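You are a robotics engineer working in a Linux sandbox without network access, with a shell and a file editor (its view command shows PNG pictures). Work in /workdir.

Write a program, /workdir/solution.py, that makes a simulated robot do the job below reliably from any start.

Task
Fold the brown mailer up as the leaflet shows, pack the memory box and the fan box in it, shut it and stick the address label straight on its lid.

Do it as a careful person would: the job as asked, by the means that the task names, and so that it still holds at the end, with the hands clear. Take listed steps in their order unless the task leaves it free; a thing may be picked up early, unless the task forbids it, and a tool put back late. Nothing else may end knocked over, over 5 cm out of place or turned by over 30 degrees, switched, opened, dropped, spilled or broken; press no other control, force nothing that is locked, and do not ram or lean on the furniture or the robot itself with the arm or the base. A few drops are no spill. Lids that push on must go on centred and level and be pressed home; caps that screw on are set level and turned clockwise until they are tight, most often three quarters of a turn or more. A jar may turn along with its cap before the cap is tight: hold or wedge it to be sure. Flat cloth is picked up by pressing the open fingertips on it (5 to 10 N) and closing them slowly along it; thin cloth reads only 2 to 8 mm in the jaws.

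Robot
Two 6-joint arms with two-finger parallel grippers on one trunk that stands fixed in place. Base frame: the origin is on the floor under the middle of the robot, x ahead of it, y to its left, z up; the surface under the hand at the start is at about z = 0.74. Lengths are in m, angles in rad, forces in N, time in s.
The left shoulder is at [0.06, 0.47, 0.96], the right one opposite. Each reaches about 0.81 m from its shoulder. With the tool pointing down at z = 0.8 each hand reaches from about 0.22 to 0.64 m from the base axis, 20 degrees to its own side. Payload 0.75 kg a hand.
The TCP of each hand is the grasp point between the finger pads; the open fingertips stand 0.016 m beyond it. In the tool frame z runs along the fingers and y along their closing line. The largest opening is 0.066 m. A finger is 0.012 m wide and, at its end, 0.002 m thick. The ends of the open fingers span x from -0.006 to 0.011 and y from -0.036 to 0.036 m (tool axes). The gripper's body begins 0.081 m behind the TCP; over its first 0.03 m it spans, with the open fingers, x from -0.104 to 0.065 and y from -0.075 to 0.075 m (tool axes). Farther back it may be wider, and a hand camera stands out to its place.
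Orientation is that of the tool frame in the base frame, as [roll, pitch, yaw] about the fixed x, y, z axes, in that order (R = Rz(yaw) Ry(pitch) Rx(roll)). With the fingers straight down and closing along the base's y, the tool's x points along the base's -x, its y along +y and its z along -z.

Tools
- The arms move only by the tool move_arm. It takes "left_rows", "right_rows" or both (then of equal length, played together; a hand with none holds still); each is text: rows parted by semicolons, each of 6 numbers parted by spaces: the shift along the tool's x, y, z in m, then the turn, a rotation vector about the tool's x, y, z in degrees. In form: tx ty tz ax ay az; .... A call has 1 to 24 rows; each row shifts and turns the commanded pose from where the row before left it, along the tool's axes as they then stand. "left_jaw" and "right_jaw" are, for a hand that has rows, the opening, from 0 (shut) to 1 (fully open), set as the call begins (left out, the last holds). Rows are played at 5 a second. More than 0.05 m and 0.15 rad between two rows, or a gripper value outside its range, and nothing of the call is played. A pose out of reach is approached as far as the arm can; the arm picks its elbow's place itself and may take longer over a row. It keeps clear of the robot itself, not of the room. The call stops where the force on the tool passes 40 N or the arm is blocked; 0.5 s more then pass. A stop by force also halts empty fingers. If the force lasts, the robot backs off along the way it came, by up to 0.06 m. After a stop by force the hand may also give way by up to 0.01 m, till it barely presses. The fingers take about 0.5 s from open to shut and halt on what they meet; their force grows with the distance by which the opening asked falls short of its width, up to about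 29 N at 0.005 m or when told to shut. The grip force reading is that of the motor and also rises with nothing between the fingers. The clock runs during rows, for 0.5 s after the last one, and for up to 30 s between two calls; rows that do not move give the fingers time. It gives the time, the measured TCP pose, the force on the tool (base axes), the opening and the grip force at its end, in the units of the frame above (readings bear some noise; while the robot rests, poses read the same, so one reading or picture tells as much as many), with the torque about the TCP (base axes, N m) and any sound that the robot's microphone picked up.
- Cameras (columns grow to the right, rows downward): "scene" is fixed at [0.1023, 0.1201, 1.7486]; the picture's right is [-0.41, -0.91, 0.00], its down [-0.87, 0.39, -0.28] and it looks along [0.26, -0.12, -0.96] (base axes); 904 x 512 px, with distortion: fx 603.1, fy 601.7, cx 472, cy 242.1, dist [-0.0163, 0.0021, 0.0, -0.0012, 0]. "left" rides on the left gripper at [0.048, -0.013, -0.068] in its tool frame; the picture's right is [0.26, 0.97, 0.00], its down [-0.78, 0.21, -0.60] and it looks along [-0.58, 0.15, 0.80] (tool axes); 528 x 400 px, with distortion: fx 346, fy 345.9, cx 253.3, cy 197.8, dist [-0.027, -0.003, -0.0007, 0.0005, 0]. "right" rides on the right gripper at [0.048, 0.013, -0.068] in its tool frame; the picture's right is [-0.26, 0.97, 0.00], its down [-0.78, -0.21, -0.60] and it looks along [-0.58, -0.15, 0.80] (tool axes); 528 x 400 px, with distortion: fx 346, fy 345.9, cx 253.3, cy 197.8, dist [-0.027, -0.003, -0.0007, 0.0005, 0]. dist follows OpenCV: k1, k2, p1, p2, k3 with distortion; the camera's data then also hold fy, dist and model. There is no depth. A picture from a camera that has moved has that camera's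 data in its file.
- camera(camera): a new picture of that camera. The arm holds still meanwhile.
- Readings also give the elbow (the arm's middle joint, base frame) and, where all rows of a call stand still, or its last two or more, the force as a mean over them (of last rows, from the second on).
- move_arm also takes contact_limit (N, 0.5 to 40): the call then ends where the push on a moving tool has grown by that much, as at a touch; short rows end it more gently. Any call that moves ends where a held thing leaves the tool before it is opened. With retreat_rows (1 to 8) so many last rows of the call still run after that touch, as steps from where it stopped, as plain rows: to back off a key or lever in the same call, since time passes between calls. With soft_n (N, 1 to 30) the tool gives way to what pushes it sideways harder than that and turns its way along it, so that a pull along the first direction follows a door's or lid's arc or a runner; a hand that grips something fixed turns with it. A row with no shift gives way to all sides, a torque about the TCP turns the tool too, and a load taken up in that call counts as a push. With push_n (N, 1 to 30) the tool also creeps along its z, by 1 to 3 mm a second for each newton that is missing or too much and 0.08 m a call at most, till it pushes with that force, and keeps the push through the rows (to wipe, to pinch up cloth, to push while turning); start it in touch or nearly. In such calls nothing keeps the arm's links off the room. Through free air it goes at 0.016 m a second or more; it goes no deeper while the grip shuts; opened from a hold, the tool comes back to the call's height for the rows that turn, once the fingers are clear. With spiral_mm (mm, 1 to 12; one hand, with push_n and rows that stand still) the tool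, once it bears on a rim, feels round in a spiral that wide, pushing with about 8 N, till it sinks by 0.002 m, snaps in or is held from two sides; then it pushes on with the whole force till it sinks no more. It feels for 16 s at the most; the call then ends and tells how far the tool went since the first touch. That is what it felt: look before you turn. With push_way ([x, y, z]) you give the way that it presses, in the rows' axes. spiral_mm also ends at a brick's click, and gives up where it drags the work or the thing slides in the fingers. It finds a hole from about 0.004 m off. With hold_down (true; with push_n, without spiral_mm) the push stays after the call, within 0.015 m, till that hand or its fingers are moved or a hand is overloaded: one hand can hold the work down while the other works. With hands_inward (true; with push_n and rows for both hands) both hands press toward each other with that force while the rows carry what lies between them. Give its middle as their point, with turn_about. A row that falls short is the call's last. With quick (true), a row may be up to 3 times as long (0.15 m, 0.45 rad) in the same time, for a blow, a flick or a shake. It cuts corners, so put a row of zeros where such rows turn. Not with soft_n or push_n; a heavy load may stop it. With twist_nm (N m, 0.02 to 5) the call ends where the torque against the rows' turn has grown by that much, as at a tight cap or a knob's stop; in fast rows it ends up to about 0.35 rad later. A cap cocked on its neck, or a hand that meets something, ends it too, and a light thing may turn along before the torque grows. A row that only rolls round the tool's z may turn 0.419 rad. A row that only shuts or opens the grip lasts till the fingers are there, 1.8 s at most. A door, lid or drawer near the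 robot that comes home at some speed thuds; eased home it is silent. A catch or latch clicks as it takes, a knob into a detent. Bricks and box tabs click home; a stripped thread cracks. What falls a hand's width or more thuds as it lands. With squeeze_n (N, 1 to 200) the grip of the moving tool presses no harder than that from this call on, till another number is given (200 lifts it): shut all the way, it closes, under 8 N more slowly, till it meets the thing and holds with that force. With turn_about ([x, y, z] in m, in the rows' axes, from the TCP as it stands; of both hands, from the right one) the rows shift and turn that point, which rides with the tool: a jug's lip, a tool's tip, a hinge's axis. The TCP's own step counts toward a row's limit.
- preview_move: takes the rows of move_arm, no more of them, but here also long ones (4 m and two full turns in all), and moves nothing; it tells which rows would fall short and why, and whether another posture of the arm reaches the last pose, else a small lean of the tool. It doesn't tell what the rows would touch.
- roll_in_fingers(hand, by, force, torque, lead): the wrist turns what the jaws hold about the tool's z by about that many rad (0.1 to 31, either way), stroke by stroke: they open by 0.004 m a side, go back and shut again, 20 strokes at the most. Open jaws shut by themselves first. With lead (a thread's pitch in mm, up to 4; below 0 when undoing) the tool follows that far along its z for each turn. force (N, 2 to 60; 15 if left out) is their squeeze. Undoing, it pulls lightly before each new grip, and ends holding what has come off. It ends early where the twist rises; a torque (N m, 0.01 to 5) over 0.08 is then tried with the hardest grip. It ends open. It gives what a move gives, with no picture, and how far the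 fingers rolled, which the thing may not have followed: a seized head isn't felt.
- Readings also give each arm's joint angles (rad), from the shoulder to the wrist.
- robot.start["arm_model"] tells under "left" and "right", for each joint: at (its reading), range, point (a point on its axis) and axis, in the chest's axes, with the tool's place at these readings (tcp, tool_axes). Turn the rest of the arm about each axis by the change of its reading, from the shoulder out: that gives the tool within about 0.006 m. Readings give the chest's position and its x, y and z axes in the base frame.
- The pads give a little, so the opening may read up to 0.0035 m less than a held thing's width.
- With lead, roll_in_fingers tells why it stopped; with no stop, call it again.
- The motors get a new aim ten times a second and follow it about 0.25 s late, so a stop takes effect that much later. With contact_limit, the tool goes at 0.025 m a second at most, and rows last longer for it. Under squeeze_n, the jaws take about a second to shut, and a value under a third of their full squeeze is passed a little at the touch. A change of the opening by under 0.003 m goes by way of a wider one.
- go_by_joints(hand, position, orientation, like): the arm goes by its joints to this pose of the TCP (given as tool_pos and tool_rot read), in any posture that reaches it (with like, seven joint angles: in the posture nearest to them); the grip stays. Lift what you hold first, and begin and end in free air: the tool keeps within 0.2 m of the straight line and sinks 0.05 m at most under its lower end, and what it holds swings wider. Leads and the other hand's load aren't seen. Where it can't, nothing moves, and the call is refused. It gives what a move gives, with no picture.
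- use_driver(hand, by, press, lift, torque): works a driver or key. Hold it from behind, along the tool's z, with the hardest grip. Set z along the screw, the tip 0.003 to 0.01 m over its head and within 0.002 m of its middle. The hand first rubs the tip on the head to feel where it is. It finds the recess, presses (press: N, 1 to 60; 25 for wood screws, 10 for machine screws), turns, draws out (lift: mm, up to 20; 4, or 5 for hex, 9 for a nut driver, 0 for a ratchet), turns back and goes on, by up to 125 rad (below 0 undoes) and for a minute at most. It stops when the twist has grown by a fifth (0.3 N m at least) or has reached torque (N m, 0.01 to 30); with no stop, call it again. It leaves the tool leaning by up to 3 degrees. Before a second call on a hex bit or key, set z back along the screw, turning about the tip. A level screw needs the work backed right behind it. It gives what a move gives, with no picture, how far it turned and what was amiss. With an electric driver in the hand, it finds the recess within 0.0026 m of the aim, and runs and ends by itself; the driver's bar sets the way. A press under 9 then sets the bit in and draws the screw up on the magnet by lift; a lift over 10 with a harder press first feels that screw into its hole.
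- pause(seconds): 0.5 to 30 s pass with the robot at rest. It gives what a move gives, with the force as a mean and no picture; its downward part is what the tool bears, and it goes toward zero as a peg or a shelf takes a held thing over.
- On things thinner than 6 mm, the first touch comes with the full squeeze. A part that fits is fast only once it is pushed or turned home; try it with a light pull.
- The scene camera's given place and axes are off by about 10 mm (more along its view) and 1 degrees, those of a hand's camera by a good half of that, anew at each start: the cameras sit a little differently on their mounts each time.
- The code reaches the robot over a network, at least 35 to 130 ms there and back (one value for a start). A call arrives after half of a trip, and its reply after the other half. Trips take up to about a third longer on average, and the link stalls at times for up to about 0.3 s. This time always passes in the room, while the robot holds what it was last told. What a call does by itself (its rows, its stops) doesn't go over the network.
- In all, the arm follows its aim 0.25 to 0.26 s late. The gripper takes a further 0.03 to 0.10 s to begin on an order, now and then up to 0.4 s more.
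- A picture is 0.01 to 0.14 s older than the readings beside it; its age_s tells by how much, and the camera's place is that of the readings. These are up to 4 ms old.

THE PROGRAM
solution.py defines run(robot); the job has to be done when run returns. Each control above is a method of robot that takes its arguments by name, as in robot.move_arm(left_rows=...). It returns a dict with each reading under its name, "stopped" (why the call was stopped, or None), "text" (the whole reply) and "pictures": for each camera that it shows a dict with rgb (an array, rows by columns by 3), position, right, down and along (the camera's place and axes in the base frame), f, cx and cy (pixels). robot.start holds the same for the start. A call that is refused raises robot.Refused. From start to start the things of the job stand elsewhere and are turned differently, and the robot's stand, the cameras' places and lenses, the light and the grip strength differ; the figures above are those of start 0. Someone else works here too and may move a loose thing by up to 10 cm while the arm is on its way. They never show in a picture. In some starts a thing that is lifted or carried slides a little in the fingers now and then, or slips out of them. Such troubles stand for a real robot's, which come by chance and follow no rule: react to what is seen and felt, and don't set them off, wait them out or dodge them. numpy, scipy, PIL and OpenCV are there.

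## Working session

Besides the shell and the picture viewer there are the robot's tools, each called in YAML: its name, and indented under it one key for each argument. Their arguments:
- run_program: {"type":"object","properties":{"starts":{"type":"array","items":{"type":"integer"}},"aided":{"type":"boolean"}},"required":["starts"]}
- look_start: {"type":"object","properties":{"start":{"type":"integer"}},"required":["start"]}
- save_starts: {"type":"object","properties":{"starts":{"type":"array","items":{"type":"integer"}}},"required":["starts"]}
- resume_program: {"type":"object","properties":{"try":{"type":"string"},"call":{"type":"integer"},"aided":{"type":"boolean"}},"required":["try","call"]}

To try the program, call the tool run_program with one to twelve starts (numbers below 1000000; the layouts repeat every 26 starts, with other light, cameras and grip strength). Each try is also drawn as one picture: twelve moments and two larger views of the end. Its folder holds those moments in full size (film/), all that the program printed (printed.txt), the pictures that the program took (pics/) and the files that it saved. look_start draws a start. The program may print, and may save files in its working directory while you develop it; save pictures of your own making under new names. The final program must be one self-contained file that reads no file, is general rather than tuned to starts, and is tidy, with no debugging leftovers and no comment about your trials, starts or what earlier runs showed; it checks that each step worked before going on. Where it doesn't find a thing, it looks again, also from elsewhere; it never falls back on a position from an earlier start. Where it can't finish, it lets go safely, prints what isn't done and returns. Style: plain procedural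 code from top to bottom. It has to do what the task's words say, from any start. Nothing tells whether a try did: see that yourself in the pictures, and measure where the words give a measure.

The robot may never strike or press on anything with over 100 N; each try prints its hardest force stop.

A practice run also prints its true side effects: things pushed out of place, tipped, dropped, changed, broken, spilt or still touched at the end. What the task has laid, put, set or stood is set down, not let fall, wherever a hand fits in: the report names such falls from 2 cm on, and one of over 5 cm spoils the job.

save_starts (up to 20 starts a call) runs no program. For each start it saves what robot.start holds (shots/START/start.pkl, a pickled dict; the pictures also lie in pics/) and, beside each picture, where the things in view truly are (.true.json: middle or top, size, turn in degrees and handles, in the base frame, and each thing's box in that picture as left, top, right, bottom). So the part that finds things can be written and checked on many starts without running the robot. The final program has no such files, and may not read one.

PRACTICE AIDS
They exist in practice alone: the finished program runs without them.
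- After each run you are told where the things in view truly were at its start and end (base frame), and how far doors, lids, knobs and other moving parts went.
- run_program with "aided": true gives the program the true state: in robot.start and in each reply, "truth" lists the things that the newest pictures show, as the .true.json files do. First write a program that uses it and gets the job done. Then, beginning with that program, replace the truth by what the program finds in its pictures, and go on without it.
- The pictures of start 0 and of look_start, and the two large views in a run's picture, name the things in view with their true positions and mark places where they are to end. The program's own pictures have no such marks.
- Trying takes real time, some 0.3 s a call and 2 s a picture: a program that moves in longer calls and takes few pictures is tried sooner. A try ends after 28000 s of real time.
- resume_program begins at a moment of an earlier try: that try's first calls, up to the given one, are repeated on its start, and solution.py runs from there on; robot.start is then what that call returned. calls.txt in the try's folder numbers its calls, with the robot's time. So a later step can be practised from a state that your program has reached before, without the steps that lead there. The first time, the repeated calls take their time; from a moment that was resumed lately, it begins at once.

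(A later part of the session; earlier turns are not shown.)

run_program:
  starts: [79,80,82,83,84,85,86,87,88,89,90,94]
  aided: true

```text
start 79: the program ran to its end; ended at 593 s after 301 calls; force stops 0; side effects: mailer right inner is still touched; picture: runs/067_start79/film.png
truly, at the start (base frame, m): brown mailer middle [0.364, 0.248, 0.741], turned -72.0 degrees; memory box middle [0.339, -0.088, 0.748], turned -11.0 degrees; brown mailer inside top [0.368, 0.249, 0.743], turned -72.0 degrees; fan box middle [0.404, -0.174, 0.751], turned 10.0 degrees; address label middle [0.389, -0.307, 0.815], turned -99.0 degrees; label feeder middle [0.414, -0.311, 0.777], turned -99.0 degrees; mailer leaflet middle [0.603, -0.158, 0.873], turned -88.0 degrees; brown mailer right inner wall middle [0.428, 0.056, 0.741], turned to 0.0 degrees (shut 90.0, open 0.0); brown mailer right front ear middle [0.316, 0.11, 0.741], turned to -0.0 degrees (shut 90.0, open 0.0); brown mailer front wall middle [0.278, 0.219, 0.741], turned to 0.0 degrees (shut 90.0, open 0.0); brown mailer right outer wall middle [0.404, 0.127, 0.741], turned to -0.0 degrees (shut 90.0, open 0.0); brown mailer right wall top middle [0.416, 0.091, 0.741], turned to 0.0 degrees (shut 90.0, open 0.0); brown mailer right back ear middle [0.485, 0.167, 0.741], turned to 0.0 degrees (shut 90.0, open 0.0); brown mailer back wall middle [0.45, 0.276, 0.741], turned to -0.0 degrees (shut 90.0, open 0.0); brown mailer left front ear middle [0.243, 0.328, 0.741], turned to -0.0 degrees (shut 90.0, open 0.0); brown mailer left outer wall middle [0.324, 0.368, 0.741], turned to -0.0 degrees (shut 90.0, open 0.0)
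truly, at the end (base frame, m): brown mailer middle [0.409, 0.259, 0.742], turned -121.0 degrees; memory box middle [0.339, -0.088, 0.748], turned -11.0 degrees; brown mailer inside top [0.413, 0.257, 0.743], turned -121.0 degrees; fan box middle [0.404, -0.174, 0.751], turned 10.0 degrees; address label middle [0.389, -0.307, 0.815], turned -99.0 degrees; brown mailer right inner wall middle [0.306, 0.086, 0.741], turned to 0.0 degrees (shut 90.0, open 0.0); brown mailer right wall top middle [0.325, 0.117, 0.741], turned to -0.0 degrees (shut 90.0, open 0.0); brown mailer right outer wall middle [0.344, 0.149, 0.741], turned to -0.0 degrees (shut 90.0, open 0.0); brown mailer right front ear middle [0.297, 0.192, 0.774], turned to -7.7 degrees (shut 90.0, open 0.0); brown mailer right back ear middle [0.407, 0.126, 0.773], turned to -5.7 degrees (shut 90.0, open 0.0); brown mailer right lid wing middle [0.427, 0.123, 0.861], turned to 0.8 degrees (shut 90.0, open 0.0); brown mailer front wall middle [0.359, 0.289, 0.775], turned to 86.0 degrees (shut 90.0, open 0.0); brown mailer back wall middle [0.465, 0.225, 0.775], turned to 76.1 degrees (shut 90.0, open 0.0); brown mailer lid middle [0.483, 0.215, 0.861], turned to 0.5 degrees (shut 90.0, open 0.0); brown mailer tuck flap middle [0.499, 0.205, 0.944], turned to 0.2 degrees (shut 90.0, open 0.0); brown mailer left back ear middle [0.491, 0.317, 0.779], turned to 86.4 degrees (shut 90.0, open 0.0)
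truly, parts that move: brown mailer right inner wall turns from 90 (shut) to 0 (open) degrees: 0 at the start, 0 to 0.4 on the way, 0 at the end; brown mailer right front ear turns from 90 (shut) to 0 (open) degrees: -0 at the start, -20.3 to -0 on the way, -7.7 at the end; brown mailer front wall turns from 90 (shut) to 0 (open) degrees: 0 at the start, 0 to 145.5 on the way, 86 at the end; brown mailer right outer wall turns from 90 (shut) to 0 (open) degrees: -0 at the start, -0.7 to 2 on the way, -0 at the end; brown mailer right wall top turns from 90 (shut) to 0 (open) degrees: 0 at the start, -0.3 to 0.2 on the way, -0 at the end; brown mailer right back ear turns from 90 (shut) to 0 (open) degrees: 0 at the start, -17.4 to 1 on the way, -5.7 at the end; brown mailer back wall turns from 90 (shut) to 0 (open) degrees: -0 at the start, -0.1 to 144 on the way, 76.1 at the end; brown mailer left front ear turns from 90 (shut) to 0 (open) degrees: -0 at the start, -20.3 to -0 on the way, -7.8 at the end
FAILED fold_left_ears

start 80: the program ran to its end; ended at 174 s after 114 calls; force stops 0; side effects: none; picture: runs/067_start80/film.png
truly, at the start (base frame, m): brown mailer middle [0.467, 0.465, 0.741], turned -115.0 degrees; memory box middle [0.49, 0.183, 0.748], turned 59.0 degrees; brown mailer inside top [0.471, 0.463, 0.743], turned -115.0 degrees; fan box middle [0.455, 0.036, 0.751], turned 28.0 degrees; address label middle [0.409, -0.125, 0.815], turned -90.0 degrees; label feeder middle [0.435, -0.125, 0.777], turned -90.0 degrees; brown mailer right front ear middle [0.338, 0.398, 0.741], turned to -0.0 degrees (shut 90.0, open 0.0); brown mailer front wall middle [0.385, 0.503, 0.741], turned to 0.0 degrees (shut 90.0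, open 0.0); brown mailer right outer wall middle [0.414, 0.349, 0.741], turned to -0.0 degrees (shut 90.0, open 0.0); brown mailer right inner wall middle [0.382, 0.282, 0.741], turned to 0.0 degrees (shut 90.0, open 0.0); brown mailer right wall top middle [0.398, 0.315, 0.741], turned to 0.0 degrees (shut 90.0, open 0.0); brown mailer left front ear middle [0.435, 0.607, 0.741], turned to -0.0 degrees (shut 90.0, open 0.0); brown mailer right back ear middle [0.5, 0.323, 0.741], turned to 0.0 degrees (shut 90.0, open 0.0); brown mailer back wall middle [0.549, 0.426, 0.741], turned to -0.0 degrees (shut 90.0, open 0.0); brown mailer left outer wall middle [0.521, 0.58, 0.741], turned to -0.0 degrees (shut 90.0, open 0.0); brown mailer left wall top middle [0.537, 0.614, 0.741], turned to 0.0 degrees (shut 90.0, open 0.0)
truly, at the end (base frame, m): brown mailer middle [0.467, 0.465, 0.741], turned -115.0 degrees; memory box middle [0.49, 0.183, 0.748], turned 59.0 degrees; brown mailer inside top [0.471, 0.463, 0.743], turned -115.0 degrees; fan box middle [0.455, 0.036, 0.751], turned 28.0 degrees; address label middle [0.409, -0.125, 0.815], turned -90.0 degrees; brown mailer front wall middle [0.385, 0.503, 0.741], turned to 0.0 degrees (shut 90.0, open 0.0); brown mailer right front ear middle [0.338, 0.398, 0.741], turned to -0.0 degrees (shut 90.0, open 0.0); brown mailer left front ear middle [0.435, 0.607, 0.741], turned to -0.0 degrees (shut 90.0, open 0.0); brown mailer right outer wall middle [0.414, 0.349, 0.741], turned to -0.0 degrees (shut 90.0, open 0.0); brown mailer right wall top middle [0.398, 0.315, 0.741], turned to 0.0 degrees (shut 90.0, open 0.0); brown mailer left outer wall middle [0.521, 0.58, 0.741], turned to -0.0 degrees (shut 90.0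, open 0.0); brown mailer right inner wall middle [0.382, 0.282, 0.741], turned to 0.0 degrees (shut 90.0, open 0.0); label feeder middle [0.435, -0.125, 0.777], turned -90.0 degrees; brown mailer back wall middle [0.549, 0.426, 0.741], turned to -0.0 degrees (shut 90.0, open 0.0); brown mailer left wall top middle [0.537, 0.614, 0.741], turned to 0.0 degrees (shut 90.0, open 0.0); brown mailer right back ear middle [0.5, 0.323, 0.741], turned to 0.0 degrees (shut 90.0, open 0.0)
truly, parts that move: brown mailer right front ear turns from 90 (shut) to 0 (open) degrees: -0 at the start, -0 to -0 on the way, -0 at the end; brown mailer front wall turns from 90 (shut) to 0 (open) degrees: 0 at the start, 0 to 0 on the way, 0 at the end; brown mailer right outer wall turns from 90 (shut) to 0 (open) degrees: -0 at the start, -0 to -0 on the way, -0 at the end; brown mailer right inner wall turns from 90 (shut) to 0 (open) degrees: 0 at the start, 0 to 0 on the way, 0 at the end; brown mailer right wall top turns from 90 (shut) to 0 (open) degrees: 0 at the start, 0 to 0 on the way, 0 at the end; brown mailer left front ear turns from 90 (shut) to 0 (open) degrees: -0 at the start, -0 to -0 on the way, -0 at the end; brown mailer right back ear turns from 90 (shut) to 0 (open) degrees: 0 at the start, 0 to 0 on the way, 0 at the end; brown mailer back wall turns from 90 (shut) to 0 (open) degrees: -0 at the start, -0 to -0 on the way, -0 at the end
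FAILED find_things

start 82: the program ran to its end; ended at 1619 s after 831 calls; force stops 0; side effects: none; picture: runs/067_start82/film.png
truly, at the start (base frame, m): brown mailer middle [0.346, 0.212, 0.741], turned -74.0 degrees; memory box middle [0.476, -0.024, 0.748], turned -115.0 degrees; brown mailer inside top [0.349, 0.213, 0.743], turned -74.0 degrees; fan box middle [0.322, -0.038, 0.751], turned -88.0 degrees; address label middle [0.425, -0.197, 0.815], turned -103.0 degrees; brown mailer back wall middle [0.433, 0.237, 0.741], turned to 0.0 degrees (shut 90.0, open 0.0); brown mailer lid middle [0.518, 0.262, 0.742], turned to 0.0 degrees (shut 90.0, open 0.0); brown mailer left back ear middle [0.399, 0.347, 0.741], turned to 0.0 degrees (shut 90.0, open 0.0); brown mailer right back ear middle [0.463, 0.126, 0.742], turned to 0.0 degrees (shut 90.0, open 0.0); brown mailer left lid wing middle [0.488, 0.365, 0.742], turned to 0.0 degrees (shut 90.0, open 0.0); brown mailer right lid wing middle [0.548, 0.159, 0.742], turned to 0.0 degrees (shut 90.0, open 0.0); brown mailer left outer wall middle [0.31, 0.334, 0.742], turned to 0.0 degrees (shut 90.0, open 0.0); brown mailer right outer wall middle [0.381, 0.089, 0.742], turned to 0.0 degrees (shut 90.0, open 0.0); brown mailer front wall middle [0.259, 0.186, 0.741], turned to -0.0 degrees (shut 90.0, open 0.0); brown mailer left wall top middle [0.299, 0.37, 0.742], turned to -0.0 degrees (shut 90.0, open 0.0); brown mailer right wall top middle [0.392, 0.053, 0.742], turned to -0.0 degrees (shut 90.0, open 0.0)
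truly, at the end (base frame, m): address label middle [0.384, 0.139, 0.809], turned -73.0 degrees; brown mailer lid middle [0.385, 0.162, 0.807], turned to 91.3 degrees (shut 90.0, open 0.0); brown mailer right wall top middle [0.411, 0.075, 0.809], turned to 94.5 degrees (shut 90.0, open 0.0); brown mailer left wall top middle [0.359, 0.248, 0.809], turned to 93.3 degrees (shut 90.0, open 0.0); brown mailer front wall middle [0.328, 0.145, 0.775], turned to 85.2 degrees (shut 90.0, open 0.0); brown mailer tuck flap middle [0.334, 0.146, 0.774], turned to 88.2 degrees (shut 90.0, open 0.0); brown mailer right lid wing middle [0.41, 0.085, 0.782], turned to 94.2 degrees (shut 90.0, open 0.0); brown mailer right front ear middle [0.379, 0.066, 0.776], turned to 89.5 degrees (shut 90.0, open 0.0); brown mailer right inner wall middle [0.41, 0.079, 0.776], turned to 84.8 degrees (shut 90.0, open 0.0); brown mailer right outer wall middle [0.412, 0.072, 0.776], turned to 89.6 degrees (shut 90.0, open 0.0); brown mailer back wall middle [0.439, 0.178, 0.776], turned to 91.1 degrees (shut 90.0, open 0.0); brown mailer left lid wing middle [0.363, 0.24, 0.782], turned to 90.8 degrees (shut 90.0, open 0.0); brown mailer left front ear middle [0.326, 0.238, 0.776], turned to 89.5 degrees (shut 90.0, open 0.0); brown mailer left inner wall middle [0.36, 0.244, 0.776], turned to 86.1 degrees (shut 90.0, open 0.0); brown mailer left outer wall middle [0.358, 0.251, 0.776], turned to 89.6 degrees (shut 90.0, open 0.0); label feeder middle [0.451, -0.202, 0.777], turned -103.0 degrees
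truly, parts that move: brown mailer back wall turns from 90 (shut) to 0 (open) degrees: 0 at the start, 0 to 149.2 on the way, 91.1 at the end; brown mailer lid turns from 90 (shut) to 0 (open) degrees: 0 at the start, -21.5 to 91.3 on the way, 91.3 at the end; brown mailer left back ear turns from 90 (shut) to 0 (open) degrees: 0 at the start, -31.9 to 141.8 on the way, 89.5 at the end; brown mailer right back ear turns from 90 (shut) to 0 (open) degrees: 0 at the start, -16 to 142 on the way, 89.5 at the end; brown mailer left lid wing turns from 90 (shut) to 0 (open) degrees: 0 at the start, 0 to 159.5 on the way, 90.8 at the end; brown mailer right lid wing turns from 90 (shut) to 0 (open) degrees: 0 at the start, 0 to 160.9 on the way, 94.2 at the end; brown mailer left outer wall turns from 90 (shut) to 0 (open) degrees: 0 at the start, -1.1 to 90.4 on the way, 89.6 at the end; brown mailer right outer wall turns from 90 (shut) to 0 (open) degrees: 0 at the start, -0.8 to 90.4 on the way, 89.6 at the end

start 83: the program ran to its end; ended at 445 s after 263 calls; force stops 9, the hardest at 41 N; side effects: none; picture: runs/067_start83/film.png
truly, at the start (base frame, m): brown mailer middle [0.384, 0.199, 0.741], turned -90.0 degrees; memory box middle [0.37, -0.095, 0.748], turned 172.0 degrees; brown mailer inside top [0.388, 0.199, 0.743], turned -90.0 degrees; fan box middle [0.366, -0.207, 0.751], turned -177.0 degrees; address label middle [0.323, -0.324, 0.815], turned -87.0 degrees; brown mailer front wall middle [0.294, 0.199, 0.741], turned to 0.0 degrees (shut 90.0, open 0.0); brown mailer back wall middle [0.475, 0.199, 0.741], turned to -0.0 degrees (shut 90.0, open 0.0); brown mailer right outer wall middle [0.384, 0.071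, 0.741], turned to -0.0 degrees (shut 90.0, open 0.0); brown mailer left outer wall middle [0.384, 0.326, 0.741], turned to -0.0 degrees (shut 90.0, open 0.0); brown mailer right front ear middle [0.295, 0.084, 0.741], turned to -0.0 degrees (shut 90.0, open 0.0); brown mailer left front ear middle [0.295, 0.314, 0.741], turned to -0.0 degrees (shut 90.0, open 0.0); brown mailer right back ear middle [0.473, 0.084, 0.741], turned to 0.0 degrees (shut 90.0, open 0.0); brown mailer left back ear middle [0.473, 0.314, 0.741], turned to 0.0 degrees (shut 90.0, open 0.0); brown mailer right wall top middle [0.384, 0.034, 0.741], turned to 0.0 degrees (shut 90.0, open 0.0); brown mailer left wall top middle [0.384, 0.364, 0.741], turned to 0.0 degrees (shut 90.0, open 0.0); brown mailer lid middle [0.563, 0.199, 0.741], turned to -0.0 degrees (shut 90.0, open 0.0)
truly, at the end (base frame, m): brown mailer middle [0.399, 0.284, 0.741], turned -95.0 degrees; memory box middle [0.37, -0.095, 0.748], turned 172.0 degrees; brown mailer inside top [0.403, 0.284, 0.743], turned -95.0 degrees; fan box middle [0.366, -0.207, 0.751], turned -177.0 degrees; address label middle [0.323, -0.324, 0.815], turned -87.0 degrees; brown mailer left inner wall middle [0.418, 0.485, 0.742], turned to -0.1 degrees (shut 90.0, open 0.0); brown mailer left wall top middle [0.415, 0.448, 0.742], turned to -0.1 degrees (shut 90.0, open 0.0); brown mailer left outer wall middle [0.411, 0.411, 0.742], turned to 0.1 degrees (shut 90.0, open 0.0); brown mailer left back ear middle [0.499, 0.39, 0.742], turned to 0.8 degrees (shut 90.0, open 0.0); brown mailer left front ear middle [0.321, 0.407, 0.742], turned to 0.5 degrees (shut 90.0, open 0.0); brown mailer left lid wing middle [0.588, 0.374, 0.742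], turned to 0.5 degrees (shut 90.0, open 0.0); brown mailer back wall middle [0.489, 0.275, 0.741], turned to 0.0 degrees (shut 90.0, open 0.0); brown mailer front wall middle [0.309, 0.293, 0.742], turned to 0.1 degrees (shut 90.0, open 0.0); brown mailer lid middle [0.578, 0.267, 0.742], turned to 0.1 degrees (shut 90.0, open 0.0); brown mailer tuck flap middle [0.662, 0.259, 0.742], turned to -0.3 degrees (shut 90.0, open 0.0); brown mailer right back ear middle [0.477, 0.161, 0.742], turned to 0.6 degrees (shut 90.0, open 0.0)
truly, parts that move: brown mailer front wall turns from 90 (shut) to 0 (open) degrees: 0 at the start, 0 to 0.1 on the way, 0.1 at the end; brown mailer back wall turns from 90 (shut) to 0 (open) degrees: -0 at the start, -0 to 0.5 on the way, 0 at the end; brown mailer right outer wall turns from 90 (shut) to 0 (open) degrees: -0 at the start, -0 to 0.7 on the way, 0.2 at the end; brown mailer left outer wall turns from 90 (shut) to 0 (open) degrees: -0 at the start, -0 to 0.5 on the way, 0.1 at the end; brown mailer right front ear turns from 90 (shut) to 0 (open) degrees: -0 at the start, -0 to -0 on the way, 0 at the end; brown mailer left front ear turns from 90 (shut) to 0 (open) degrees: -0 at the start, -0 to 0.5 on the way, 0.5 at the end; brown mailer right back ear turns from 90 (shut) to 0 (open) degrees: 0 at the start, 0 to 0.6 on the way, 0.6 at the end; brown mailer left back ear turns from 90 (shut) to 0 (open) degrees: 0 at the start, 0 to 0.9 on the way, 0.8 at the end
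FAILED fold_front

start 84: the program ran to its end; ended at 748 s after 366 calls; force stops 0; side effects: mailer right inner is still touched; picture: runs/067_start84/film.png
truly, at the start (base frame, m): brown mailer middle [0.408, 0.241, 0.741], turned -68.0 degrees; memory box middle [0.493, -0.076, 0.748], turned -44.0 degrees; brown mailer inside top [0.412, 0.243, 0.743], turned -68.0 degrees; fan box middle [0.365, -0.134, 0.751], turned 62.0 degrees; address label middle [0.419, -0.287, 0.815], turned -128.0 degrees; brown mailer front wall middle [0.325, 0.207, 0.741], turned to 0.0 degrees (shut 90.0, open 0.0); brown mailer right front ear middle [0.37, 0.101, 0.741], turned to -0.0 degrees (shut 90.0, open 0.0); brown mailer right outer wall middle [0.457, 0.123, 0.741], turned to -0.0 degrees (shut 90.0, open 0.0); brown mailer right wall top middle [0.471, 0.089, 0.741], turned to 0.0 degrees (shut 90.0, open 0.0); brown mailer left front ear middle [0.282, 0.314, 0.741], turned to -0.0 degrees (shut 90.0, open 0.0); brown mailer right inner wall middle [0.485, 0.055, 0.741], turned to 0.0 degrees (shut 90.0, open 0.0); label feeder middle [0.439, -0.303, 0.777], turned -128.0 degrees; brown mailer right back ear middle [0.534, 0.168, 0.741], turned to 0.0 degrees (shut 90.0, open 0.0); brown mailer back wall middle [0.492, 0.275, 0.741], turned to -0.0 degrees (shut 90.0, open 0.0); brown mailer left outer wall middle [0.36, 0.359, 0.741], turned to -0.0 degrees (shut 90.0, open 0.0); brown mailer left wall top middle [0.346, 0.394, 0.741], turned to 0.0 degrees (shut 90.0, open 0.0)
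truly, at the end (base frame, m): brown mailer middle [0.409, 0.253, 0.742], turned -120.0 degrees; memory box middle [0.404, -0.048, 0.748], turned -33.0 degrees; brown mailer inside top [0.413, 0.251, 0.743], turned -120.0 degrees; fan box middle [0.365, -0.134, 0.751], turned 62.0 degrees; address label middle [0.419, -0.287, 0.815], turned -128.0 degrees; brown mailer right inner wall middle [0.307, 0.079, 0.741], turned to 0.4 degrees (shut 90.0, open 0.0); brown mailer right wall top middle [0.326, 0.111, 0.741], turned to -0.1 degrees (shut 90.0, open 0.0); brown mailer right outer wall middle [0.345, 0.143, 0.742], turned to -0.4 degrees (shut 90.0, open 0.0); brown mailer right front ear middle [0.296, 0.186, 0.774], turned to -6.9 degrees (shut 90.0, open 0.0); brown mailer right back ear middle [0.407, 0.122, 0.774], turned to -8.4 degrees (shut 90.0, open 0.0); brown mailer right lid wing middle [0.416, 0.126, 0.864], turned to 0.4 degrees (shut 90.0, open 0.0); brown mailer front wall middle [0.357, 0.284, 0.775], turned to 83.1 degrees (shut 90.0, open 0.0); brown mailer back wall middle [0.462, 0.223, 0.776], turned to 83.2 degrees (shut 90.0, open 0.0); brown mailer tuck flap middle [0.478, 0.213, 0.948], turned to 0.0 degrees (shut 90.0, open 0.0); brown mailer lid middle [0.47, 0.218, 0.864], turned to 0.5 degrees (shut 90.0, open 0.0); brown mailer left inner wall middle [0.453, 0.328, 0.777], turned to 101.4 degrees (shut 90.0, open 0.0)
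truly, parts that move: brown mailer front wall turns from 90 (shut) to 0 (open) degrees: 0 at the start, 0 to 145 on the way, 83.1 at the end; brown mailer right front ear turns from 90 (shut) to 0 (open) degrees: -0 at the start, -19.1 to -0 on the way, -6.9 at the end; brown mailer right outer wall turns from 90 (shut) to 0 (open) degrees: -0 at the start, -0.9 to 1.3 on the way, -0.4 at the end; brown mailer right wall top turns from 90 (shut) to 0 (open) degrees: 0 at the start, -0.5 to 0.2 on the way, -0.1 at the end; brown mailer left front ear turns from 90 (shut) to 0 (open) degrees: -0 at the start, -19.1 to 139.9 on the way, 89.5 at the end; brown mailer right inner wall turns from 90 (shut) to 0 (open) degrees: 0 at the start, 0 to 0.7 on the way, 0.4 at the end; brown mailer right back ear turns from 90 (shut) to 0 (open) degrees: 0 at the start, -21.1 to 0.6 on the way, -8.4 at the end; brown mailer back wall turns from 90 (shut) to 0 (open) degrees: -0 at the start, -0 to 145.4 on the way, 83.2 at the end
FAILED fold_left_side

start 85: the program ran to its end; ended at 1255 s after 554 calls; force stops 0; side effects: mailer left roll is still touched; picture: runs/067_start85/film.png
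truly, at the start (base frame, m): brown mailer middle [0.473, 0.372, 0.741], turned -47.0 degrees; memory box middle [0.388, 0.113, 0.748], turned -60.0 degrees; brown mailer inside top [0.476, 0.374, 0.743], turned -47.0 degrees; fan box middle [0.354, -0.068, 0.751], turned 174.0 degrees; address label middle [0.415, -0.206, 0.815], turned -98.0 degrees; label feeder middle [0.44, -0.21, 0.777], turned -98.0 degrees; brown mailer left front ear middle [0.33, 0.394, 0.741], turned to -0.0 degrees (shut 90.0, open 0.0); brown mailer front wall middle [0.408, 0.31, 0.741], turned to 0.0 degrees (shut 90.0, open 0.0); brown mailer left outer wall middle [0.386, 0.464, 0.741], turned to -0.0 degrees (shut 90.0, open 0.0); brown mailer left wall top middle [0.36, 0.492, 0.741], turned to 0.0 degrees (shut 90.0, open 0.0); brown mailer left inner wall middle [0.335, 0.518, 0.741], turned to 0.0 degrees (shut 90.0, open 0.0); mailer leaflet middle [0.682, -0.086, 0.873], turned -93.0 degrees; brown mailer left back ear middle [0.459, 0.517, 0.741], turned to 0.0 degrees (shut 90.0, open 0.0); brown mailer right front ear middle [0.488, 0.227, 0.741], turned to -0.0 degrees (shut 90.0, open 0.0); brown mailer back wall middle [0.539, 0.434, 0.741], turned to -0.0 degrees (shut 90.0, open 0.0); brown mailer right outer wall middle [0.561, 0.279, 0.741], turned to -0.0 degrees (shut 90.0, open 0.0)
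truly, at the end (base frame, m): brown mailer middle [0.373, 0.269, 0.742], turned 71.0 degrees; brown mailer inside top [0.37, 0.271, 0.743], turned 71.0 degrees; fan box middle [0.354, -0.068, 0.751], turned 174.0 degrees; address label middle [0.415, -0.206, 0.815], turned -98.0 degrees; brown mailer left wall top middle [0.344, 0.184, 0.809], turned to 95.1 degrees (shut 90.0, open 0.0); brown mailer left outer wall middle [0.343, 0.181, 0.776], turned to 89.6 degrees (shut 90.0, open 0.0); brown mailer left inner wall middle [0.345, 0.188, 0.775], turned to 84.3 degrees (shut 90.0, open 0.0); brown mailer left front ear middle [0.376, 0.173, 0.776], turned to 89.5 degrees (shut 90.0, open 0.0); brown mailer left back ear middle [0.312, 0.195, 0.776], turned to 89.5 degrees (shut 90.0, open 0.0); brown mailer left lid wing middle [0.276, 0.189, 0.864], turned to 0.3 degrees (shut 90.0, open 0.0); brown mailer tuck flap middle [0.305, 0.293, 0.949], turned to 0.1 degrees (shut 90.0, open 0.0); brown mailer front wall middle [0.429, 0.25, 0.775], turned to 85.3 degrees (shut 90.0, open 0.0); brown mailer back wall middle [0.317, 0.289, 0.776], turned to 85.3 degrees (shut 90.0, open 0.0); brown mailer lid middle [0.311, 0.291, 0.864], turned to 0.4 degrees (shut 90.0, open 0.0); brown mailer right wall top middle [0.403, 0.355, 0.81], turned to 81.4 degrees (shut 90.0, open 0.0); brown mailer right inner wall middle [0.401, 0.351, 0.777], turned to 97.9 degrees (shut 90.0, open 0.0)
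truly, parts that move: brown mailer left front ear turns from 90 (shut) to 0 (open) degrees: -0 at the start, -21.5 to 141.1 on the way, 89.5 at the end; brown mailer front wall turns from 90 (shut) to 0 (open) degrees: 0 at the start, 0 to 145.9 on the way, 85.3 at the end; brown mailer left outer wall turns from 90 (shut) to 0 (open) degrees: -0 at the start, -0.5 to 90.4 on the way, 89.6 at the end; brown mailer left wall top turns from 90 (shut) to 0 (open) degrees: 0 at the start, -0.9 to 95.1 on the way, 95.1 at the end; brown mailer left inner wall turns from 90 (shut) to 0 (open) degrees: 0 at the start, 0 to 109.8 on the way, 84.3 at the end; brown mailer left back ear turns from 90 (shut) to 0 (open) degrees: 0 at the start, -40 to 144.5 on the way, 89.5 at the end; brown mailer right front ear turns from 90 (shut) to 0 (open) degrees: -0 at the start, -21.5 to 151.7 on the way, 89.5 at the end; brown mailer back wall turns from 90 (shut) to 0 (open) degrees: -0 at the start, -0 to 151.1 on the way, 85.3 at the end
FAILED fold_right_wing

start 86: the program ran to its end; ended at 828 s after 384 calls; force stops 1, the hardest at 40 N; side effects: mailer right inner is still touched; picture: runs/067_start86/film.png
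truly, at the start (base frame, m): brown mailer middle [0.467, 0.271, 0.741], turned -20.0 degrees; memory box middle [0.332, 0.123, 0.748], turned -8.0 degrees; brown mailer inside top [0.468, 0.275, 0.743], turned -20.0 degrees; fan box middle [0.41, -0.126, 0.751], turned 44.0 degrees; address label middle [0.337, -0.274, 0.815], turned -84.0 degrees; brown mailer back wall middle [0.498, 0.356, 0.741], turned to -0.0 degrees (shut 90.0, open 0.0); brown mailer left back ear middle [0.389, 0.394, 0.741], turned to 0.0 degrees (shut 90.0, open 0.0); brown mailer left lid wing middle [0.427, 0.476, 0.741], turned to 0.0 degrees (shut 90.0, open 0.0); brown mailer lid middle [0.528, 0.44, 0.741], turned to -0.0 degrees (shut 90.0, open 0.0); brown mailer left outer wall middle [0.347, 0.315, 0.741], turned to -0.0 degrees (shut 90.0, open 0.0); brown mailer left wall top middle [0.312, 0.328, 0.741], turned to 0.0 degrees (shut 90.0, open 0.0); brown mailer tuck flap middle [0.557, 0.52, 0.741], turned to -0.0 degrees (shut 90.0, open 0.0); label feeder middle [0.363, -0.271, 0.777], turned -84.0 degrees; brown mailer right back ear middle [0.605, 0.316, 0.741], turned to 0.0 degrees (shut 90.0, open 0.0); brown mailer left inner wall middle [0.277, 0.34, 0.741], turned to 0.0 degrees (shut 90.0, open 0.0); brown mailer right lid wing middle [0.629, 0.403, 0.741], turned to 0.0 degrees (shut 90.0, open 0.0)
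truly, at the end (base frame, m): brown mailer middle [0.407, 0.279, 0.741], turned -117.0 degrees; memory box middle [0.305, 0.008, 0.748], turned 150.0 degrees; brown mailer inside top [0.411, 0.277, 0.743], turned -117.0 degrees; fan box middle [0.41, -0.126, 0.751], turned 44.0 degrees; address label middle [0.337, -0.274, 0.815], turned -84.0 degrees; brown mailer right inner wall middle [0.314, 0.1, 0.741], turned to 0.2 degrees (shut 90.0, open 0.0); brown mailer right wall top middle [0.331, 0.132, 0.742], turned to -0.3 degrees (shut 90.0, open 0.0); brown mailer right outer wall middle [0.348, 0.166, 0.742], turned to 0.0 degrees (shut 90.0, open 0.0); brown mailer right front ear middle [0.299, 0.205, 0.774], turned to -3.4 degrees (shut 90.0, open 0.0); brown mailer right back ear middle [0.413, 0.147, 0.773], turned to -14.2 degrees (shut 90.0, open 0.0); brown mailer right lid wing middle [0.416, 0.153, 0.864], turned to 0.8 degrees (shut 90.0, open 0.0); brown mailer front wall middle [0.353, 0.307, 0.775], turned to 81.9 degrees (shut 90.0, open 0.0); brown mailer back wall middle [0.46, 0.252, 0.776], turned to 85.2 degrees (shut 90.0, open 0.0); brown mailer lid middle [0.466, 0.249, 0.864], turned to 0.6 degrees (shut 90.0, open 0.0); brown mailer tuck flap middle [0.471, 0.246, 0.949], turned to 0.3 degrees (shut 90.0, open 0.0); brown mailer left back ear middle [0.48, 0.345, 0.776], turned to 85.1 degrees (shut 90.0, open 0.0)
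truly, parts that move: brown mailer back wall turns from 90 (shut) to 0 (open) degrees: -0 at the start, -0.1 to 149 on the way, 85.2 at the end; brown mailer left back ear turns from 90 (shut) to 0 (open) degrees: 0 at the start, -30.8 to 143.6 on the way, 85.1 at the end; brown mailer left lid wing turns from 90 (shut) to 0 (open) degrees: 0 at the start, 0 to 6.8 on the way, 0.7 at the end; brown mailer lid turns from 90 (shut) to 0 (open) degrees: -0 at the start, -0 to 3.4 on the way, 0.6 at the end; brown mailer left outer wall turns from 90 (shut) to 0 (open) degrees: -0 at the start, -0.4 to 90.4 on the way, 63.8 at the end; brown mailer left wall top turns from 90 (shut) to 0 (open) degrees: 0 at the start, -0.5 to 76.6 on the way, 39.9 at the end; brown mailer tuck flap turns from 90 (shut) to 0 (open) degrees: -0 at the start, -0 to 0.4 on the way, 0.3 at the end; brown mailer right back ear turns from 90 (shut) to 0 (open) degrees: 0 at the start, -14.5 to 0.9 on the way, -14.2 at the end
FAILED fold_left_side

start 87: the program ran to its end; ended at 779 s after 365 calls; force stops 0; side effects: mailer right inner is still touched; picture: runs/067_start87/film.png
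truly, at the start (base frame, m): brown mailer middle [0.406, 0.35, 0.741], turned -65.0 degrees; memory box middle [0.517, -0.026, 0.748], turned -107.0 degrees; brown mailer inside top [0.41, 0.352, 0.743], turned -65.0 degrees; fan box middle [0.379, 0.068, 0.751], turned -88.0 degrees; address label middle [0.401, -0.208, 0.815], turned -73.0 degrees; brown mailer front wall middle [0.324, 0.312, 0.741], turned to 0.0 degrees (shut 90.0, open 0.0); brown mailer left front ear middle [0.277, 0.417, 0.741], turned to -0.0 degrees (shut 90.0, open 0.0); brown mailer left outer wall middle [0.352, 0.466, 0.741], turned to -0.0 degrees (shut 90.0, open 0.0); brown mailer left wall top middle [0.336, 0.5, 0.741], turned to 0.0 degrees (shut 90.0, open 0.0); brown mailer right front ear middle [0.374, 0.208, 0.741], turned to -0.0 degrees (shut 90.0, open 0.0); label feeder middle [0.426, -0.201, 0.777], turned -73.0 degrees; brown mailer back wall middle [0.488, 0.389, 0.741], turned to -0.0 degrees (shut 90.0, open 0.0); brown mailer right outer wall middle [0.46, 0.235, 0.741], turned to -0.0 degrees (shut 90.0, open 0.0); brown mailer left inner wall middle [0.32, 0.533, 0.741], turned to 0.0 degrees (shut 90.0, open 0.0); brown mailer left back ear middle [0.438, 0.492, 0.741], turned to 0.0 degrees (shut 90.0, open 0.0); brown mailer right wall top middle [0.476, 0.201, 0.741], turned to 0.0 degrees (shut 90.0, open 0.0)
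truly, at the end (base frame, m): brown mailer middle [0.404, 0.292, 0.742], turned -116.0 degrees; memory box middle [0.517, -0.026, 0.748], turned -107.0 degrees; brown mailer inside top [0.408, 0.29, 0.743], turned -116.0 degrees; fan box middle [0.337, 0.001, 0.751], turned 30.0 degrees; address label middle [0.401, -0.208, 0.815], turned -73.0 degrees; brown mailer right inner wall middle [0.317, 0.11, 0.741], turned to 0.5 degrees (shut 90.0, open 0.0); brown mailer right wall top middle [0.333, 0.143, 0.741], turned to -0.4 degrees (shut 90.0, open 0.0); brown mailer right outer wall middle [0.349, 0.177, 0.742], turned to -0.1 degrees (shut 90.0, open 0.0); brown mailer right front ear middle [0.297, 0.216, 0.773], turned to -7.8 degrees (shut 90.0, open 0.0); brown mailer right back ear middle [0.415, 0.161, 0.774], turned to -21.1 degrees (shut 90.0, open 0.0); brown mailer right lid wing middle [0.41, 0.17, 0.864], turned to 0.5 degrees (shut 90.0, open 0.0); brown mailer front wall middle [0.349, 0.318, 0.775], turned to 82.6 degrees (shut 90.0, open 0.0); brown mailer back wall middle [0.456, 0.267, 0.776], turned to 88.9 degrees (shut 90.0, open 0.0); brown mailer lid middle [0.457, 0.267, 0.865], turned to 0.3 degrees (shut 90.0, open 0.0); brown mailer tuck flap middle [0.458, 0.266, 0.95], turned to 0.2 degrees (shut 90.0, open 0.0); brown mailer left back ear middle [0.472, 0.361, 0.775], turned to 86.8 degrees (shut 90.0, open 0.0)
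truly, parts that move: brown mailer front wall turns from 90 (shut) to 0 (open) degrees: 0 at the start, 0 to 145.6 on the way, 82.6 at the end; brown mailer left front ear turns from 90 (shut) to 0 (open) degrees: -0 at the start, -20.7 to 137.4 on the way, 81.1 at the end; brown mailer left outer wall turns from 90 (shut) to 0 (open) degrees: -0 at the start, -0.8 to 90.4 on the way, 51.4 at the end; brown mailer left wall top turns from 90 (shut) to 0 (open) degrees: 0 at the start, -0.8 to 73.9 on the way, 41.6 at the end; brown mailer right front ear turns from 90 (shut) to 0 (open) degrees: -0 at the start, -20.7 to -0 on the way, -7.8 at the end; brown mailer back wall turns from 90 (shut) to 0 (open) degrees: -0 at the start, -0 to 152 on the way, 88.9 at the end; brown mailer right outer wall turns from 90 (shut) to 0 (open) degrees: -0 at the start, -1.7 to 1.7 on the way, -0.1 at the end; brown mailer left inner wall turns from 90 (shut) to 0 (open) degrees: 0 at the start, 0 to 113.8 on the way, 67.7 at the end
FAILED fold_left_side

start 88: the program ran to its end; ended at 1542 s after 776 calls; force stops 0; side effects: none; picture: runs/067_start88/film.png
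truly, at the start (base frame, m): brown mailer middle [0.4, 0.376, 0.741], turned -106.0 degrees; memory box middle [0.443, 0.029, 0.748], turned 96.0 degrees; brown mailer inside top [0.404, 0.375, 0.743], turned -106.0 degrees; fan box middle [0.33, 0.029, 0.751], turned 84.0 degrees; address label middle [0.406, -0.157, 0.815], turned -91.0 degrees; label feeder middle [0.432, -0.158, 0.777], turned -91.0 degrees; mailer leaflet middle [0.613, -0.068, 0.873], turned -88.0 degrees; brown mailer right front ear middle [0.283, 0.29, 0.741], turned to -0.0 degrees (shut 90.0, open 0.0); brown mailer right inner wall middle [0.345, 0.182, 0.741], turned to 0.0 degrees (shut 90.0, open 0.0); brown mailer front wall middle [0.313, 0.401, 0.741], turned to 0.0 degrees (shut 90.0, open 0.0); brown mailer right outer wall middle [0.365, 0.254, 0.741], turned to -0.0 degrees (shut 90.0, open 0.0); brown mailer right wall top middle [0.355, 0.218, 0.741], turned to 0.0 degrees (shut 90.0, open 0.0); brown mailer right back ear middle [0.454, 0.241, 0.741], turned to 0.0 degrees (shut 90.0, open 0.0); brown mailer back wall middle [0.487, 0.351, 0.741], turned to -0.0 degrees (shut 90.0, open 0.0); brown mailer left front ear middle [0.346, 0.511, 0.741], turned to -0.0 degrees (shut 90.0, open 0.0); brown mailer left outer wall middle [0.435, 0.499, 0.741], turned to -0.0 degrees (shut 90.0, open 0.0)
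truly, at the end (base frame, m): brown mailer middle [0.392, 0.166, 0.741], turned -73.0 degrees; address label middle [0.396, 0.145, 0.809], turned -72.0 degrees; brown mailer lid middle [0.396, 0.167, 0.807], turned to 94.9 degrees (shut 90.0, open 0.0); brown mailer right wall top middle [0.418, 0.08, 0.809], turned to 94.7 degrees (shut 90.0, open 0.0); brown mailer back wall middle [0.447, 0.183, 0.776], turned to 87.4 degrees (shut 90.0, open 0.0); brown mailer right lid wing middle [0.421, 0.092, 0.782], turned to 95.2 degrees (shut 90.0, open 0.0); brown mailer left wall top middle [0.365, 0.252, 0.809], turned to 93.0 degrees (shut 90.0, open 0.0); brown mailer right back ear middle [0.45, 0.09, 0.775], turned to 89.5 degrees (shut 90.0, open 0.0); brown mailer right inner wall middle [0.417, 0.084, 0.775], turned to 84.7 degrees (shut 90.0, open 0.0); brown mailer right outer wall middle [0.419, 0.077, 0.776], turned to 89.6 degrees (shut 90.0, open 0.0); brown mailer tuck flap middle [0.342, 0.151, 0.774], turned to 84.2 degrees (shut 90.0, open 0.0); brown mailer front wall middle [0.335, 0.149, 0.775], turned to 85.2 degrees (shut 90.0, open 0.0); brown mailer right front ear middle [0.386, 0.07, 0.776], turned to 89.5 degrees (shut 90.0, open 0.0); brown mailer left inner wall middle [0.367, 0.249, 0.776], turned to 86.4 degrees (shut 90.0, open 0.0); brown mailer left outer wall middle [0.364, 0.256, 0.776], turned to 89.6 degrees (shut 90.0, open 0.0); brown mailer left front ear middle [0.333, 0.242, 0.776], turned to 89.5 degrees (shut 90.0, open 0.0)
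truly, parts that move: brown mailer right front ear turns from 90 (shut) to 0 (open) degrees: -0 at the start, -24.4 to 148.6 on the way, 89.5 at the end; brown mailer right inner wall turns from 90 (shut) to 0 (open) degrees: 0 at the start, 0 to 111.4 on the way, 84.7 at the end; brown mailer front wall turns from 90 (shut) to 0 (open) degrees: 0 at the start, 0 to 147 on the way, 85.2 at the end; brown mailer right outer wall turns from 90 (shut) to 0 (open) degrees: -0 at the start, -0.7 to 90.4 on the way, 89.6 at the end; brown mailer right wall top turns from 90 (shut) to 0 (open) degrees: 0 at the start, -0.4 to 95.8 on the way, 94.7 at the end; brown mailer right back ear turns from 90 (shut) to 0 (open) degrees: 0 at the start, -23.1 to 139.7 on the way, 89.5 at the end; brown mailer back wall turns from 90 (shut) to 0 (open) degrees: -0 at the start, -0.1 to 151.4 on the way, 87.4 at the end; brown mailer left front ear turns from 90 (shut) to 0 (open) degrees: -0 at the start, -24.4 to 139.8 on the way, 89.5 at the end

start 89: the program ran to its end; ended at 731 s after 355 calls; force stops 0; side effects: mailer right inner is still touched; picture: runs/067_start89/film.png
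truly, at the start (base frame, m): brown mailer middle [0.388, 0.398, 0.741], turned -84.0 degrees; memory box middle [0.396, 0.076, 0.748], turned -2.0 degrees; brown mailer inside top [0.392, 0.399, 0.743], turned -84.0 degrees; fan box middle [0.319, -0.003, 0.751], turned -7.0 degrees; address label middle [0.411, -0.163, 0.815], turned -78.0 degrees; brown mailer back wall middle [0.479, 0.407, 0.741], turned to -0.0 degrees (shut 90.0, open 0.0); brown mailer front wall middle [0.299, 0.389, 0.741], turned to 0.0 degrees (shut 90.0, open 0.0); brown mailer left outer wall middle [0.376, 0.525, 0.741], turned to -0.0 degrees (shut 90.0, open 0.0); brown mailer left back ear middle [0.466, 0.522, 0.741], turned to 0.0 degrees (shut 90.0, open 0.0); label feeder middle [0.436, -0.158, 0.777], turned -78.0 degrees; brown mailer right outer wall middle [0.401, 0.271, 0.741], turned to -0.0 degrees (shut 90.0, open 0.0); brown mailer left front ear middle [0.288, 0.504, 0.741], turned to -0.0 degrees (shut 90.0, open 0.0); brown mailer right back ear middle [0.489, 0.293, 0.741], turned to 0.0 degrees (shut 90.0, open 0.0); brown mailer left wall top middle [0.372, 0.562, 0.741], turned to 0.0 degrees (shut 90.0, open 0.0); brown mailer lid middle [0.567, 0.416, 0.741], turned to -0.0 degrees (shut 90.0, open 0.0); brown mailer right front ear middle [0.311, 0.275, 0.741], turned to -0.0 degrees (shut 90.0, open 0.0)
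truly, at the end (base frame, m): brown mailer middle [0.412, 0.292, 0.742], turned -116.0 degrees; memory box middle [0.438, 0.0, 0.748], turned -90.0 degrees; brown mailer inside top [0.416, 0.29, 0.743], turned -116.0 degrees; fan box middle [0.319, -0.003, 0.751], turned -7.0 degrees; address label middle [0.411, -0.163, 0.815], turned -78.0 degrees; brown mailer right inner wall middle [0.323, 0.111, 0.741], turned to 0.4 degrees (shut 90.0, open 0.0); brown mailer right wall top middle [0.34, 0.144, 0.741], turned to 0.0 degrees (shut 90.0, open 0.0); brown mailer right outer wall middle [0.356, 0.177, 0.742], turned to -0.6 degrees (shut 90.0, open 0.0); brown mailer right front ear middle [0.305, 0.217, 0.774], turned to -7.5 degrees (shut 90.0, open 0.0); brown mailer right back ear middle [0.422, 0.16, 0.774], turned to -15.8 degrees (shut 90.0, open 0.0); brown mailer right lid wing middle [0.427, 0.165, 0.864], turned to 0.4 degrees (shut 90.0, open 0.0); brown mailer front wall middle [0.358, 0.318, 0.775], turned to 82.9 degrees (shut 90.0, open 0.0); brown mailer back wall middle [0.466, 0.265, 0.776], turned to 83.9 degrees (shut 90.0, open 0.0); brown mailer tuck flap middle [0.482, 0.258, 0.949], turned to 0.0 degrees (shut 90.0, open 0.0); brown mailer lid middle [0.475, 0.261, 0.864], turned to 0.4 degrees (shut 90.0, open 0.0); label feeder middle [0.436, -0.158, 0.777], turned -78.0 degrees
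truly, parts that move: brown mailer back wall turns from 90 (shut) to 0 (open) degrees: -0 at the start, -0 to 149.6 on the way, 83.9 at the end; brown mailer front wall turns from 90 (shut) to 0 (open) degrees: 0 at the start, 0 to 145.5 on the way, 82.9 at the end; brown mailer left outer wall turns from 90 (shut) to 0 (open) degrees: -0 at the start, -0.5 to 90.4 on the way, 89.7 at the end; brown mailer left back ear turns from 90 (shut) to 0 (open) degrees: 0 at the start, -33.6 to 141.2 on the way, 89.5 at the end; brown mailer right outer wall turns from 90 (shut) to 0 (open) degrees: -0 at the start, -0.8 to 1.4 on the way, -0.6 at the end; brown mailer left front ear turns from 90 (shut) to 0 (open) degrees: -0 at the start, -20.5 to 139.2 on the way, 89.5 at the end; brown mailer right back ear turns from 90 (shut) to 0 (open) degrees: 0 at the start, -23.1 to 0.4 on the way, -15.8 at the end; brown mailer left wall top turns from 90 (shut) to 0 (open) degrees: 0 at the start, -0.8 to 78.7 on the way, 77 at the end
FAILED fold_left_side

start 90: the program ran to its end; ended at 693 s after 331 calls; force stops 1, the hardest at 44 N; side effects: mailer right inner is still touched; picture: runs/067_start90/film.png
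truly, at the start (base frame, m): brown mailer middle [0.314, 0.224, 0.741], turned -87.0 degrees; memory box middle [0.409, -0.04, 0.748], turned -161.0 degrees; brown mailer inside top [0.318, 0.224, 0.743], turned -87.0 degrees; fan box middle [0.406, -0.139, 0.751], turned -8.0 degrees; address label middle [0.331, -0.268, 0.815], turned -101.0 degrees; label feeder middle [0.356, -0.272, 0.777], turned -101.0 degrees; brown mailer right inner wall middle [0.325, 0.022, 0.741], turned to 0.0 degrees (shut 90.0, open 0.0); brown mailer right outer wall middle [0.321, 0.096, 0.741], turned to -0.0 degrees (shut 90.0, open 0.0); brown mailer right wall top middle [0.323, 0.059, 0.741], turned to 0.0 degrees (shut 90.0, open 0.0); brown mailer right front ear middle [0.231, 0.104, 0.741], turned to -0.0 degrees (shut 90.0, open 0.0); brown mailer right back ear middle [0.409, 0.114, 0.741], turned to 0.0 degrees (shut 90.0, open 0.0); brown mailer front wall middle [0.224, 0.219, 0.741], turned to -0.0 degrees (shut 90.0, open 0.0); brown mailer back wall middle [0.405, 0.229, 0.741], turned to -0.0 degrees (shut 90.0, open 0.0); mailer leaflet middle [0.626, -0.131, 0.873], turned -87.0 degrees; brown mailer right lid wing middle [0.499, 0.126, 0.741], turned to 0.0 degrees (shut 90.0, open 0.0); brown mailer lid middle [0.493, 0.233, 0.741], turned to -0.0 degrees (shut 90.0, open 0.0)
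truly, at the end (base frame, m): brown mailer middle [0.411, 0.289, 0.741], turned -116.0 degrees; memory box middle [0.409, -0.04, 0.748], turned -161.0 degrees; brown mailer inside top [0.415, 0.287, 0.743], turned -116.0 degrees; fan box middle [0.406, -0.139, 0.751], turned -8.0 degrees; address label middle [0.331, -0.268, 0.815], turned -101.0 degrees; brown mailer right inner wall middle [0.321, 0.108, 0.741], turned to 0.2 degrees (shut 90.0, open 0.0); brown mailer right wall top middle [0.337, 0.141, 0.742], turned to -0.2 degrees (shut 90.0, open 0.0); brown mailer right outer wall middle [0.354, 0.175, 0.742], turned to 0.0 degrees (shut 90.0, open 0.0); brown mailer right front ear middle [0.303, 0.214, 0.774], turned to -6.3 degrees (shut 90.0, open 0.0); brown mailer right back ear middle [0.42, 0.157, 0.773], turned to -18.0 degrees (shut 90.0, open 0.0); brown mailer right lid wing middle [0.421, 0.164, 0.864], turned to 0.8 degrees (shut 90.0, open 0.0); brown mailer front wall middle [0.356, 0.316, 0.775], turned to 82.6 degrees (shut 90.0, open 0.0); brown mailer back wall middle [0.464, 0.262, 0.776], turned to 85.9 degrees (shut 90.0, open 0.0); brown mailer tuck flap middle [0.474, 0.257, 0.949], turned to 0.1 degrees (shut 90.0, open 0.0); brown mailer lid middle [0.469, 0.26, 0.864], turned to 0.2 degrees (shut 90.0, open 0.0); brown mailer left lid wing middle [0.517, 0.356, 0.864], turned to 0.4 degrees (shut 90.0, open 0.0)
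truly, parts that move: brown mailer right inner wall turns from 90 (shut) to 0 (open) degrees: 0 at the start, 0 to 1.6 on the way, 0.2 at the end; brown mailer right outer wall turns from 90 (shut) to 0 (open) degrees: -0 at the start, -1 to 1.7 on the way, 0 at the end; brown mailer right wall top turns from 90 (shut) to 0 (open) degrees: 0 at the start, -0.4 to 1.1 on the way, -0.2 at the end; brown mailer right front ear turns from 90 (shut) to 0 (open) degrees: -0 at the start, -18.4 to -0 on the way, -6.3 at the end; brown mailer right back ear turns from 90 (shut) to 0 (open) degrees: 0 at the start, -23.5 to 1 on the way, -18 at the end; brown mailer front wall turns from 90 (shut) to 0 (open) degrees: -0 at the start, -0 to 144.7 on the way, 82.6 at the end; brown mailer back wall turns from 90 (shut) to 0 (open) degrees: -0 at the start, -0 to 150.7 on the way, 85.9 at the end; brown mailer right lid wing turns from 90 (shut) to 0 (open) degrees: 0 at the start, 0 to 1.1 on the way, 0.8 at the end
FAILED fold_left_side

start 94: the program ran to its end; ended at 642 s after 339 calls; force stops 0; side effects: none; picture: runs/067_start94/film.png
truly, at the start (base frame, m): brown mailer middle [0.454, 0.312, 0.741], turned -78.0 degrees; memory box middle [0.524, -0.037, 0.748], turned 112.0 degrees; brown mailer inside top [0.458, 0.313, 0.743], turned -78.0 degrees; fan box middle [0.369, 0.006, 0.751], turned 124.0 degrees; address label middle [0.476, -0.197, 0.815], turned -104.0 degrees; brown mailer front wall middle [0.366, 0.292, 0.741], turned to 0.0 degrees (shut 90.0, open 0.0); brown mailer right front ear middle [0.392, 0.18, 0.741], turned to -0.0 degrees (shut 90.0, open 0.0); brown mailer right outer wall middle [0.482, 0.187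, 0.741], turned to -0.0 degrees (shut 90.0, open 0.0); brown mailer left front ear middle [0.343, 0.405, 0.741], turned to -0.0 degrees (shut 90.0, open 0.0); brown mailer right wall top middle [0.49, 0.151, 0.741], turned to 0.0 degrees (shut 90.0, open 0.0); brown mailer right inner wall middle [0.498, 0.115, 0.741], turned to 0.0 degrees (shut 90.0, open 0.0); brown mailer left outer wall middle [0.427, 0.436, 0.741], turned to -0.0 degrees (shut 90.0, open 0.0); brown mailer back wall middle [0.543, 0.331, 0.741], turned to -0.0 degrees (shut 90.0, open 0.0); brown mailer right back ear middle [0.566, 0.218, 0.741], turned to 0.0 degrees (shut 90.0, open 0.0); brown mailer left wall top middle [0.419, 0.473, 0.741], turned to 0.0 degrees (shut 90.0, open 0.0); brown mailer left back ear middle [0.517, 0.443, 0.741], turned to 0.0 degrees (shut 90.0, open 0.0)
truly, at the end (base frame, m): brown mailer middle [0.486, 0.335, 0.742], turned -82.0 degrees; memory box middle [0.311, -0.103, 0.748], turned 91.0 degrees; brown mailer inside top [0.49, 0.335, 0.743], turned -82.0 degrees; fan box middle [0.385, 0.015, 0.751], turned 0.0 degrees; address label middle [0.476, -0.197, 0.815], turned -104.0 degrees; brown mailer right front ear middle [0.416, 0.209, 0.756], turned to 0.5 degrees (shut 90.0, open 0.0); brown mailer front wall middle [0.4, 0.323, 0.756], turned to 25.9 degrees (shut 90.0, open 0.0); label feeder middle [0.501, -0.204, 0.777], turned -104.0 degrees; brown mailer right outer wall middle [0.503, 0.208, 0.742], turned to 0.1 degrees (shut 90.0, open 0.0); brown mailer right wall top middle [0.508, 0.171, 0.742], turned to -0.0 degrees (shut 90.0, open 0.0); brown mailer right back ear middle [0.59, 0.232, 0.742], turned to 0.4 degrees (shut 90.0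, open 0.0); brown mailer back wall middle [0.576, 0.347, 0.742], turned to -0.1 degrees (shut 90.0, open 0.0); brown mailer right inner wall middle [0.513, 0.135, 0.742], turned to 0.0 degrees (shut 90.0, open 0.0); brown mailer left front ear middle [0.386, 0.437, 0.756], turned to 0.3 degrees (shut 90.0, open 0.0); brown mailer left outer wall middle [0.469, 0.461, 0.742], turned to 0.0 degrees (shut 90.0, open 0.0); brown mailer right lid wing middle [0.678, 0.252, 0.742], turned to 0.1 degrees (shut 90.0, open 0.0)
truly, parts that move: brown mailer front wall turns from 90 (shut) to 0 (open) degrees: 0 at the start, 0 to 54 on the way, 25.9 at the end; brown mailer right front ear turns from 90 (shut) to 0 (open) degrees: -0 at the start, -0 to 0.5 on the way, 0.5 at the end; brown mailer right outer wall turns from 90 (shut) to 0 (open) degrees: -0 at the start, -0 to 0.4 on the way, 0.1 at the end; brown mailer left front ear turns from 90 (shut) to 0 (open) degrees: -0 at the start, -0 to 0.4 on the way, 0.3 at the end; brown mailer right wall top turns from 90 (shut) to 0 (open) degrees: 0 at the start, 0 to 0 on the way, -0 at the end; brown mailer right inner wall turns from 90 (shut) to 0 (open) degrees: 0 at the start, 0 to 0 on the way, 0 at the end; brown mailer left outer wall turns from 90 (shut) to 0 (open) degrees: -0 at the start, -0 to 0.1 on the way, 0 at the end; brown mailer back wall turns from 90 (shut) to 0 (open) degrees: -0 at the start, -0.1 to -0 on the way, -0.1 at the end
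FAILED fold_front
```

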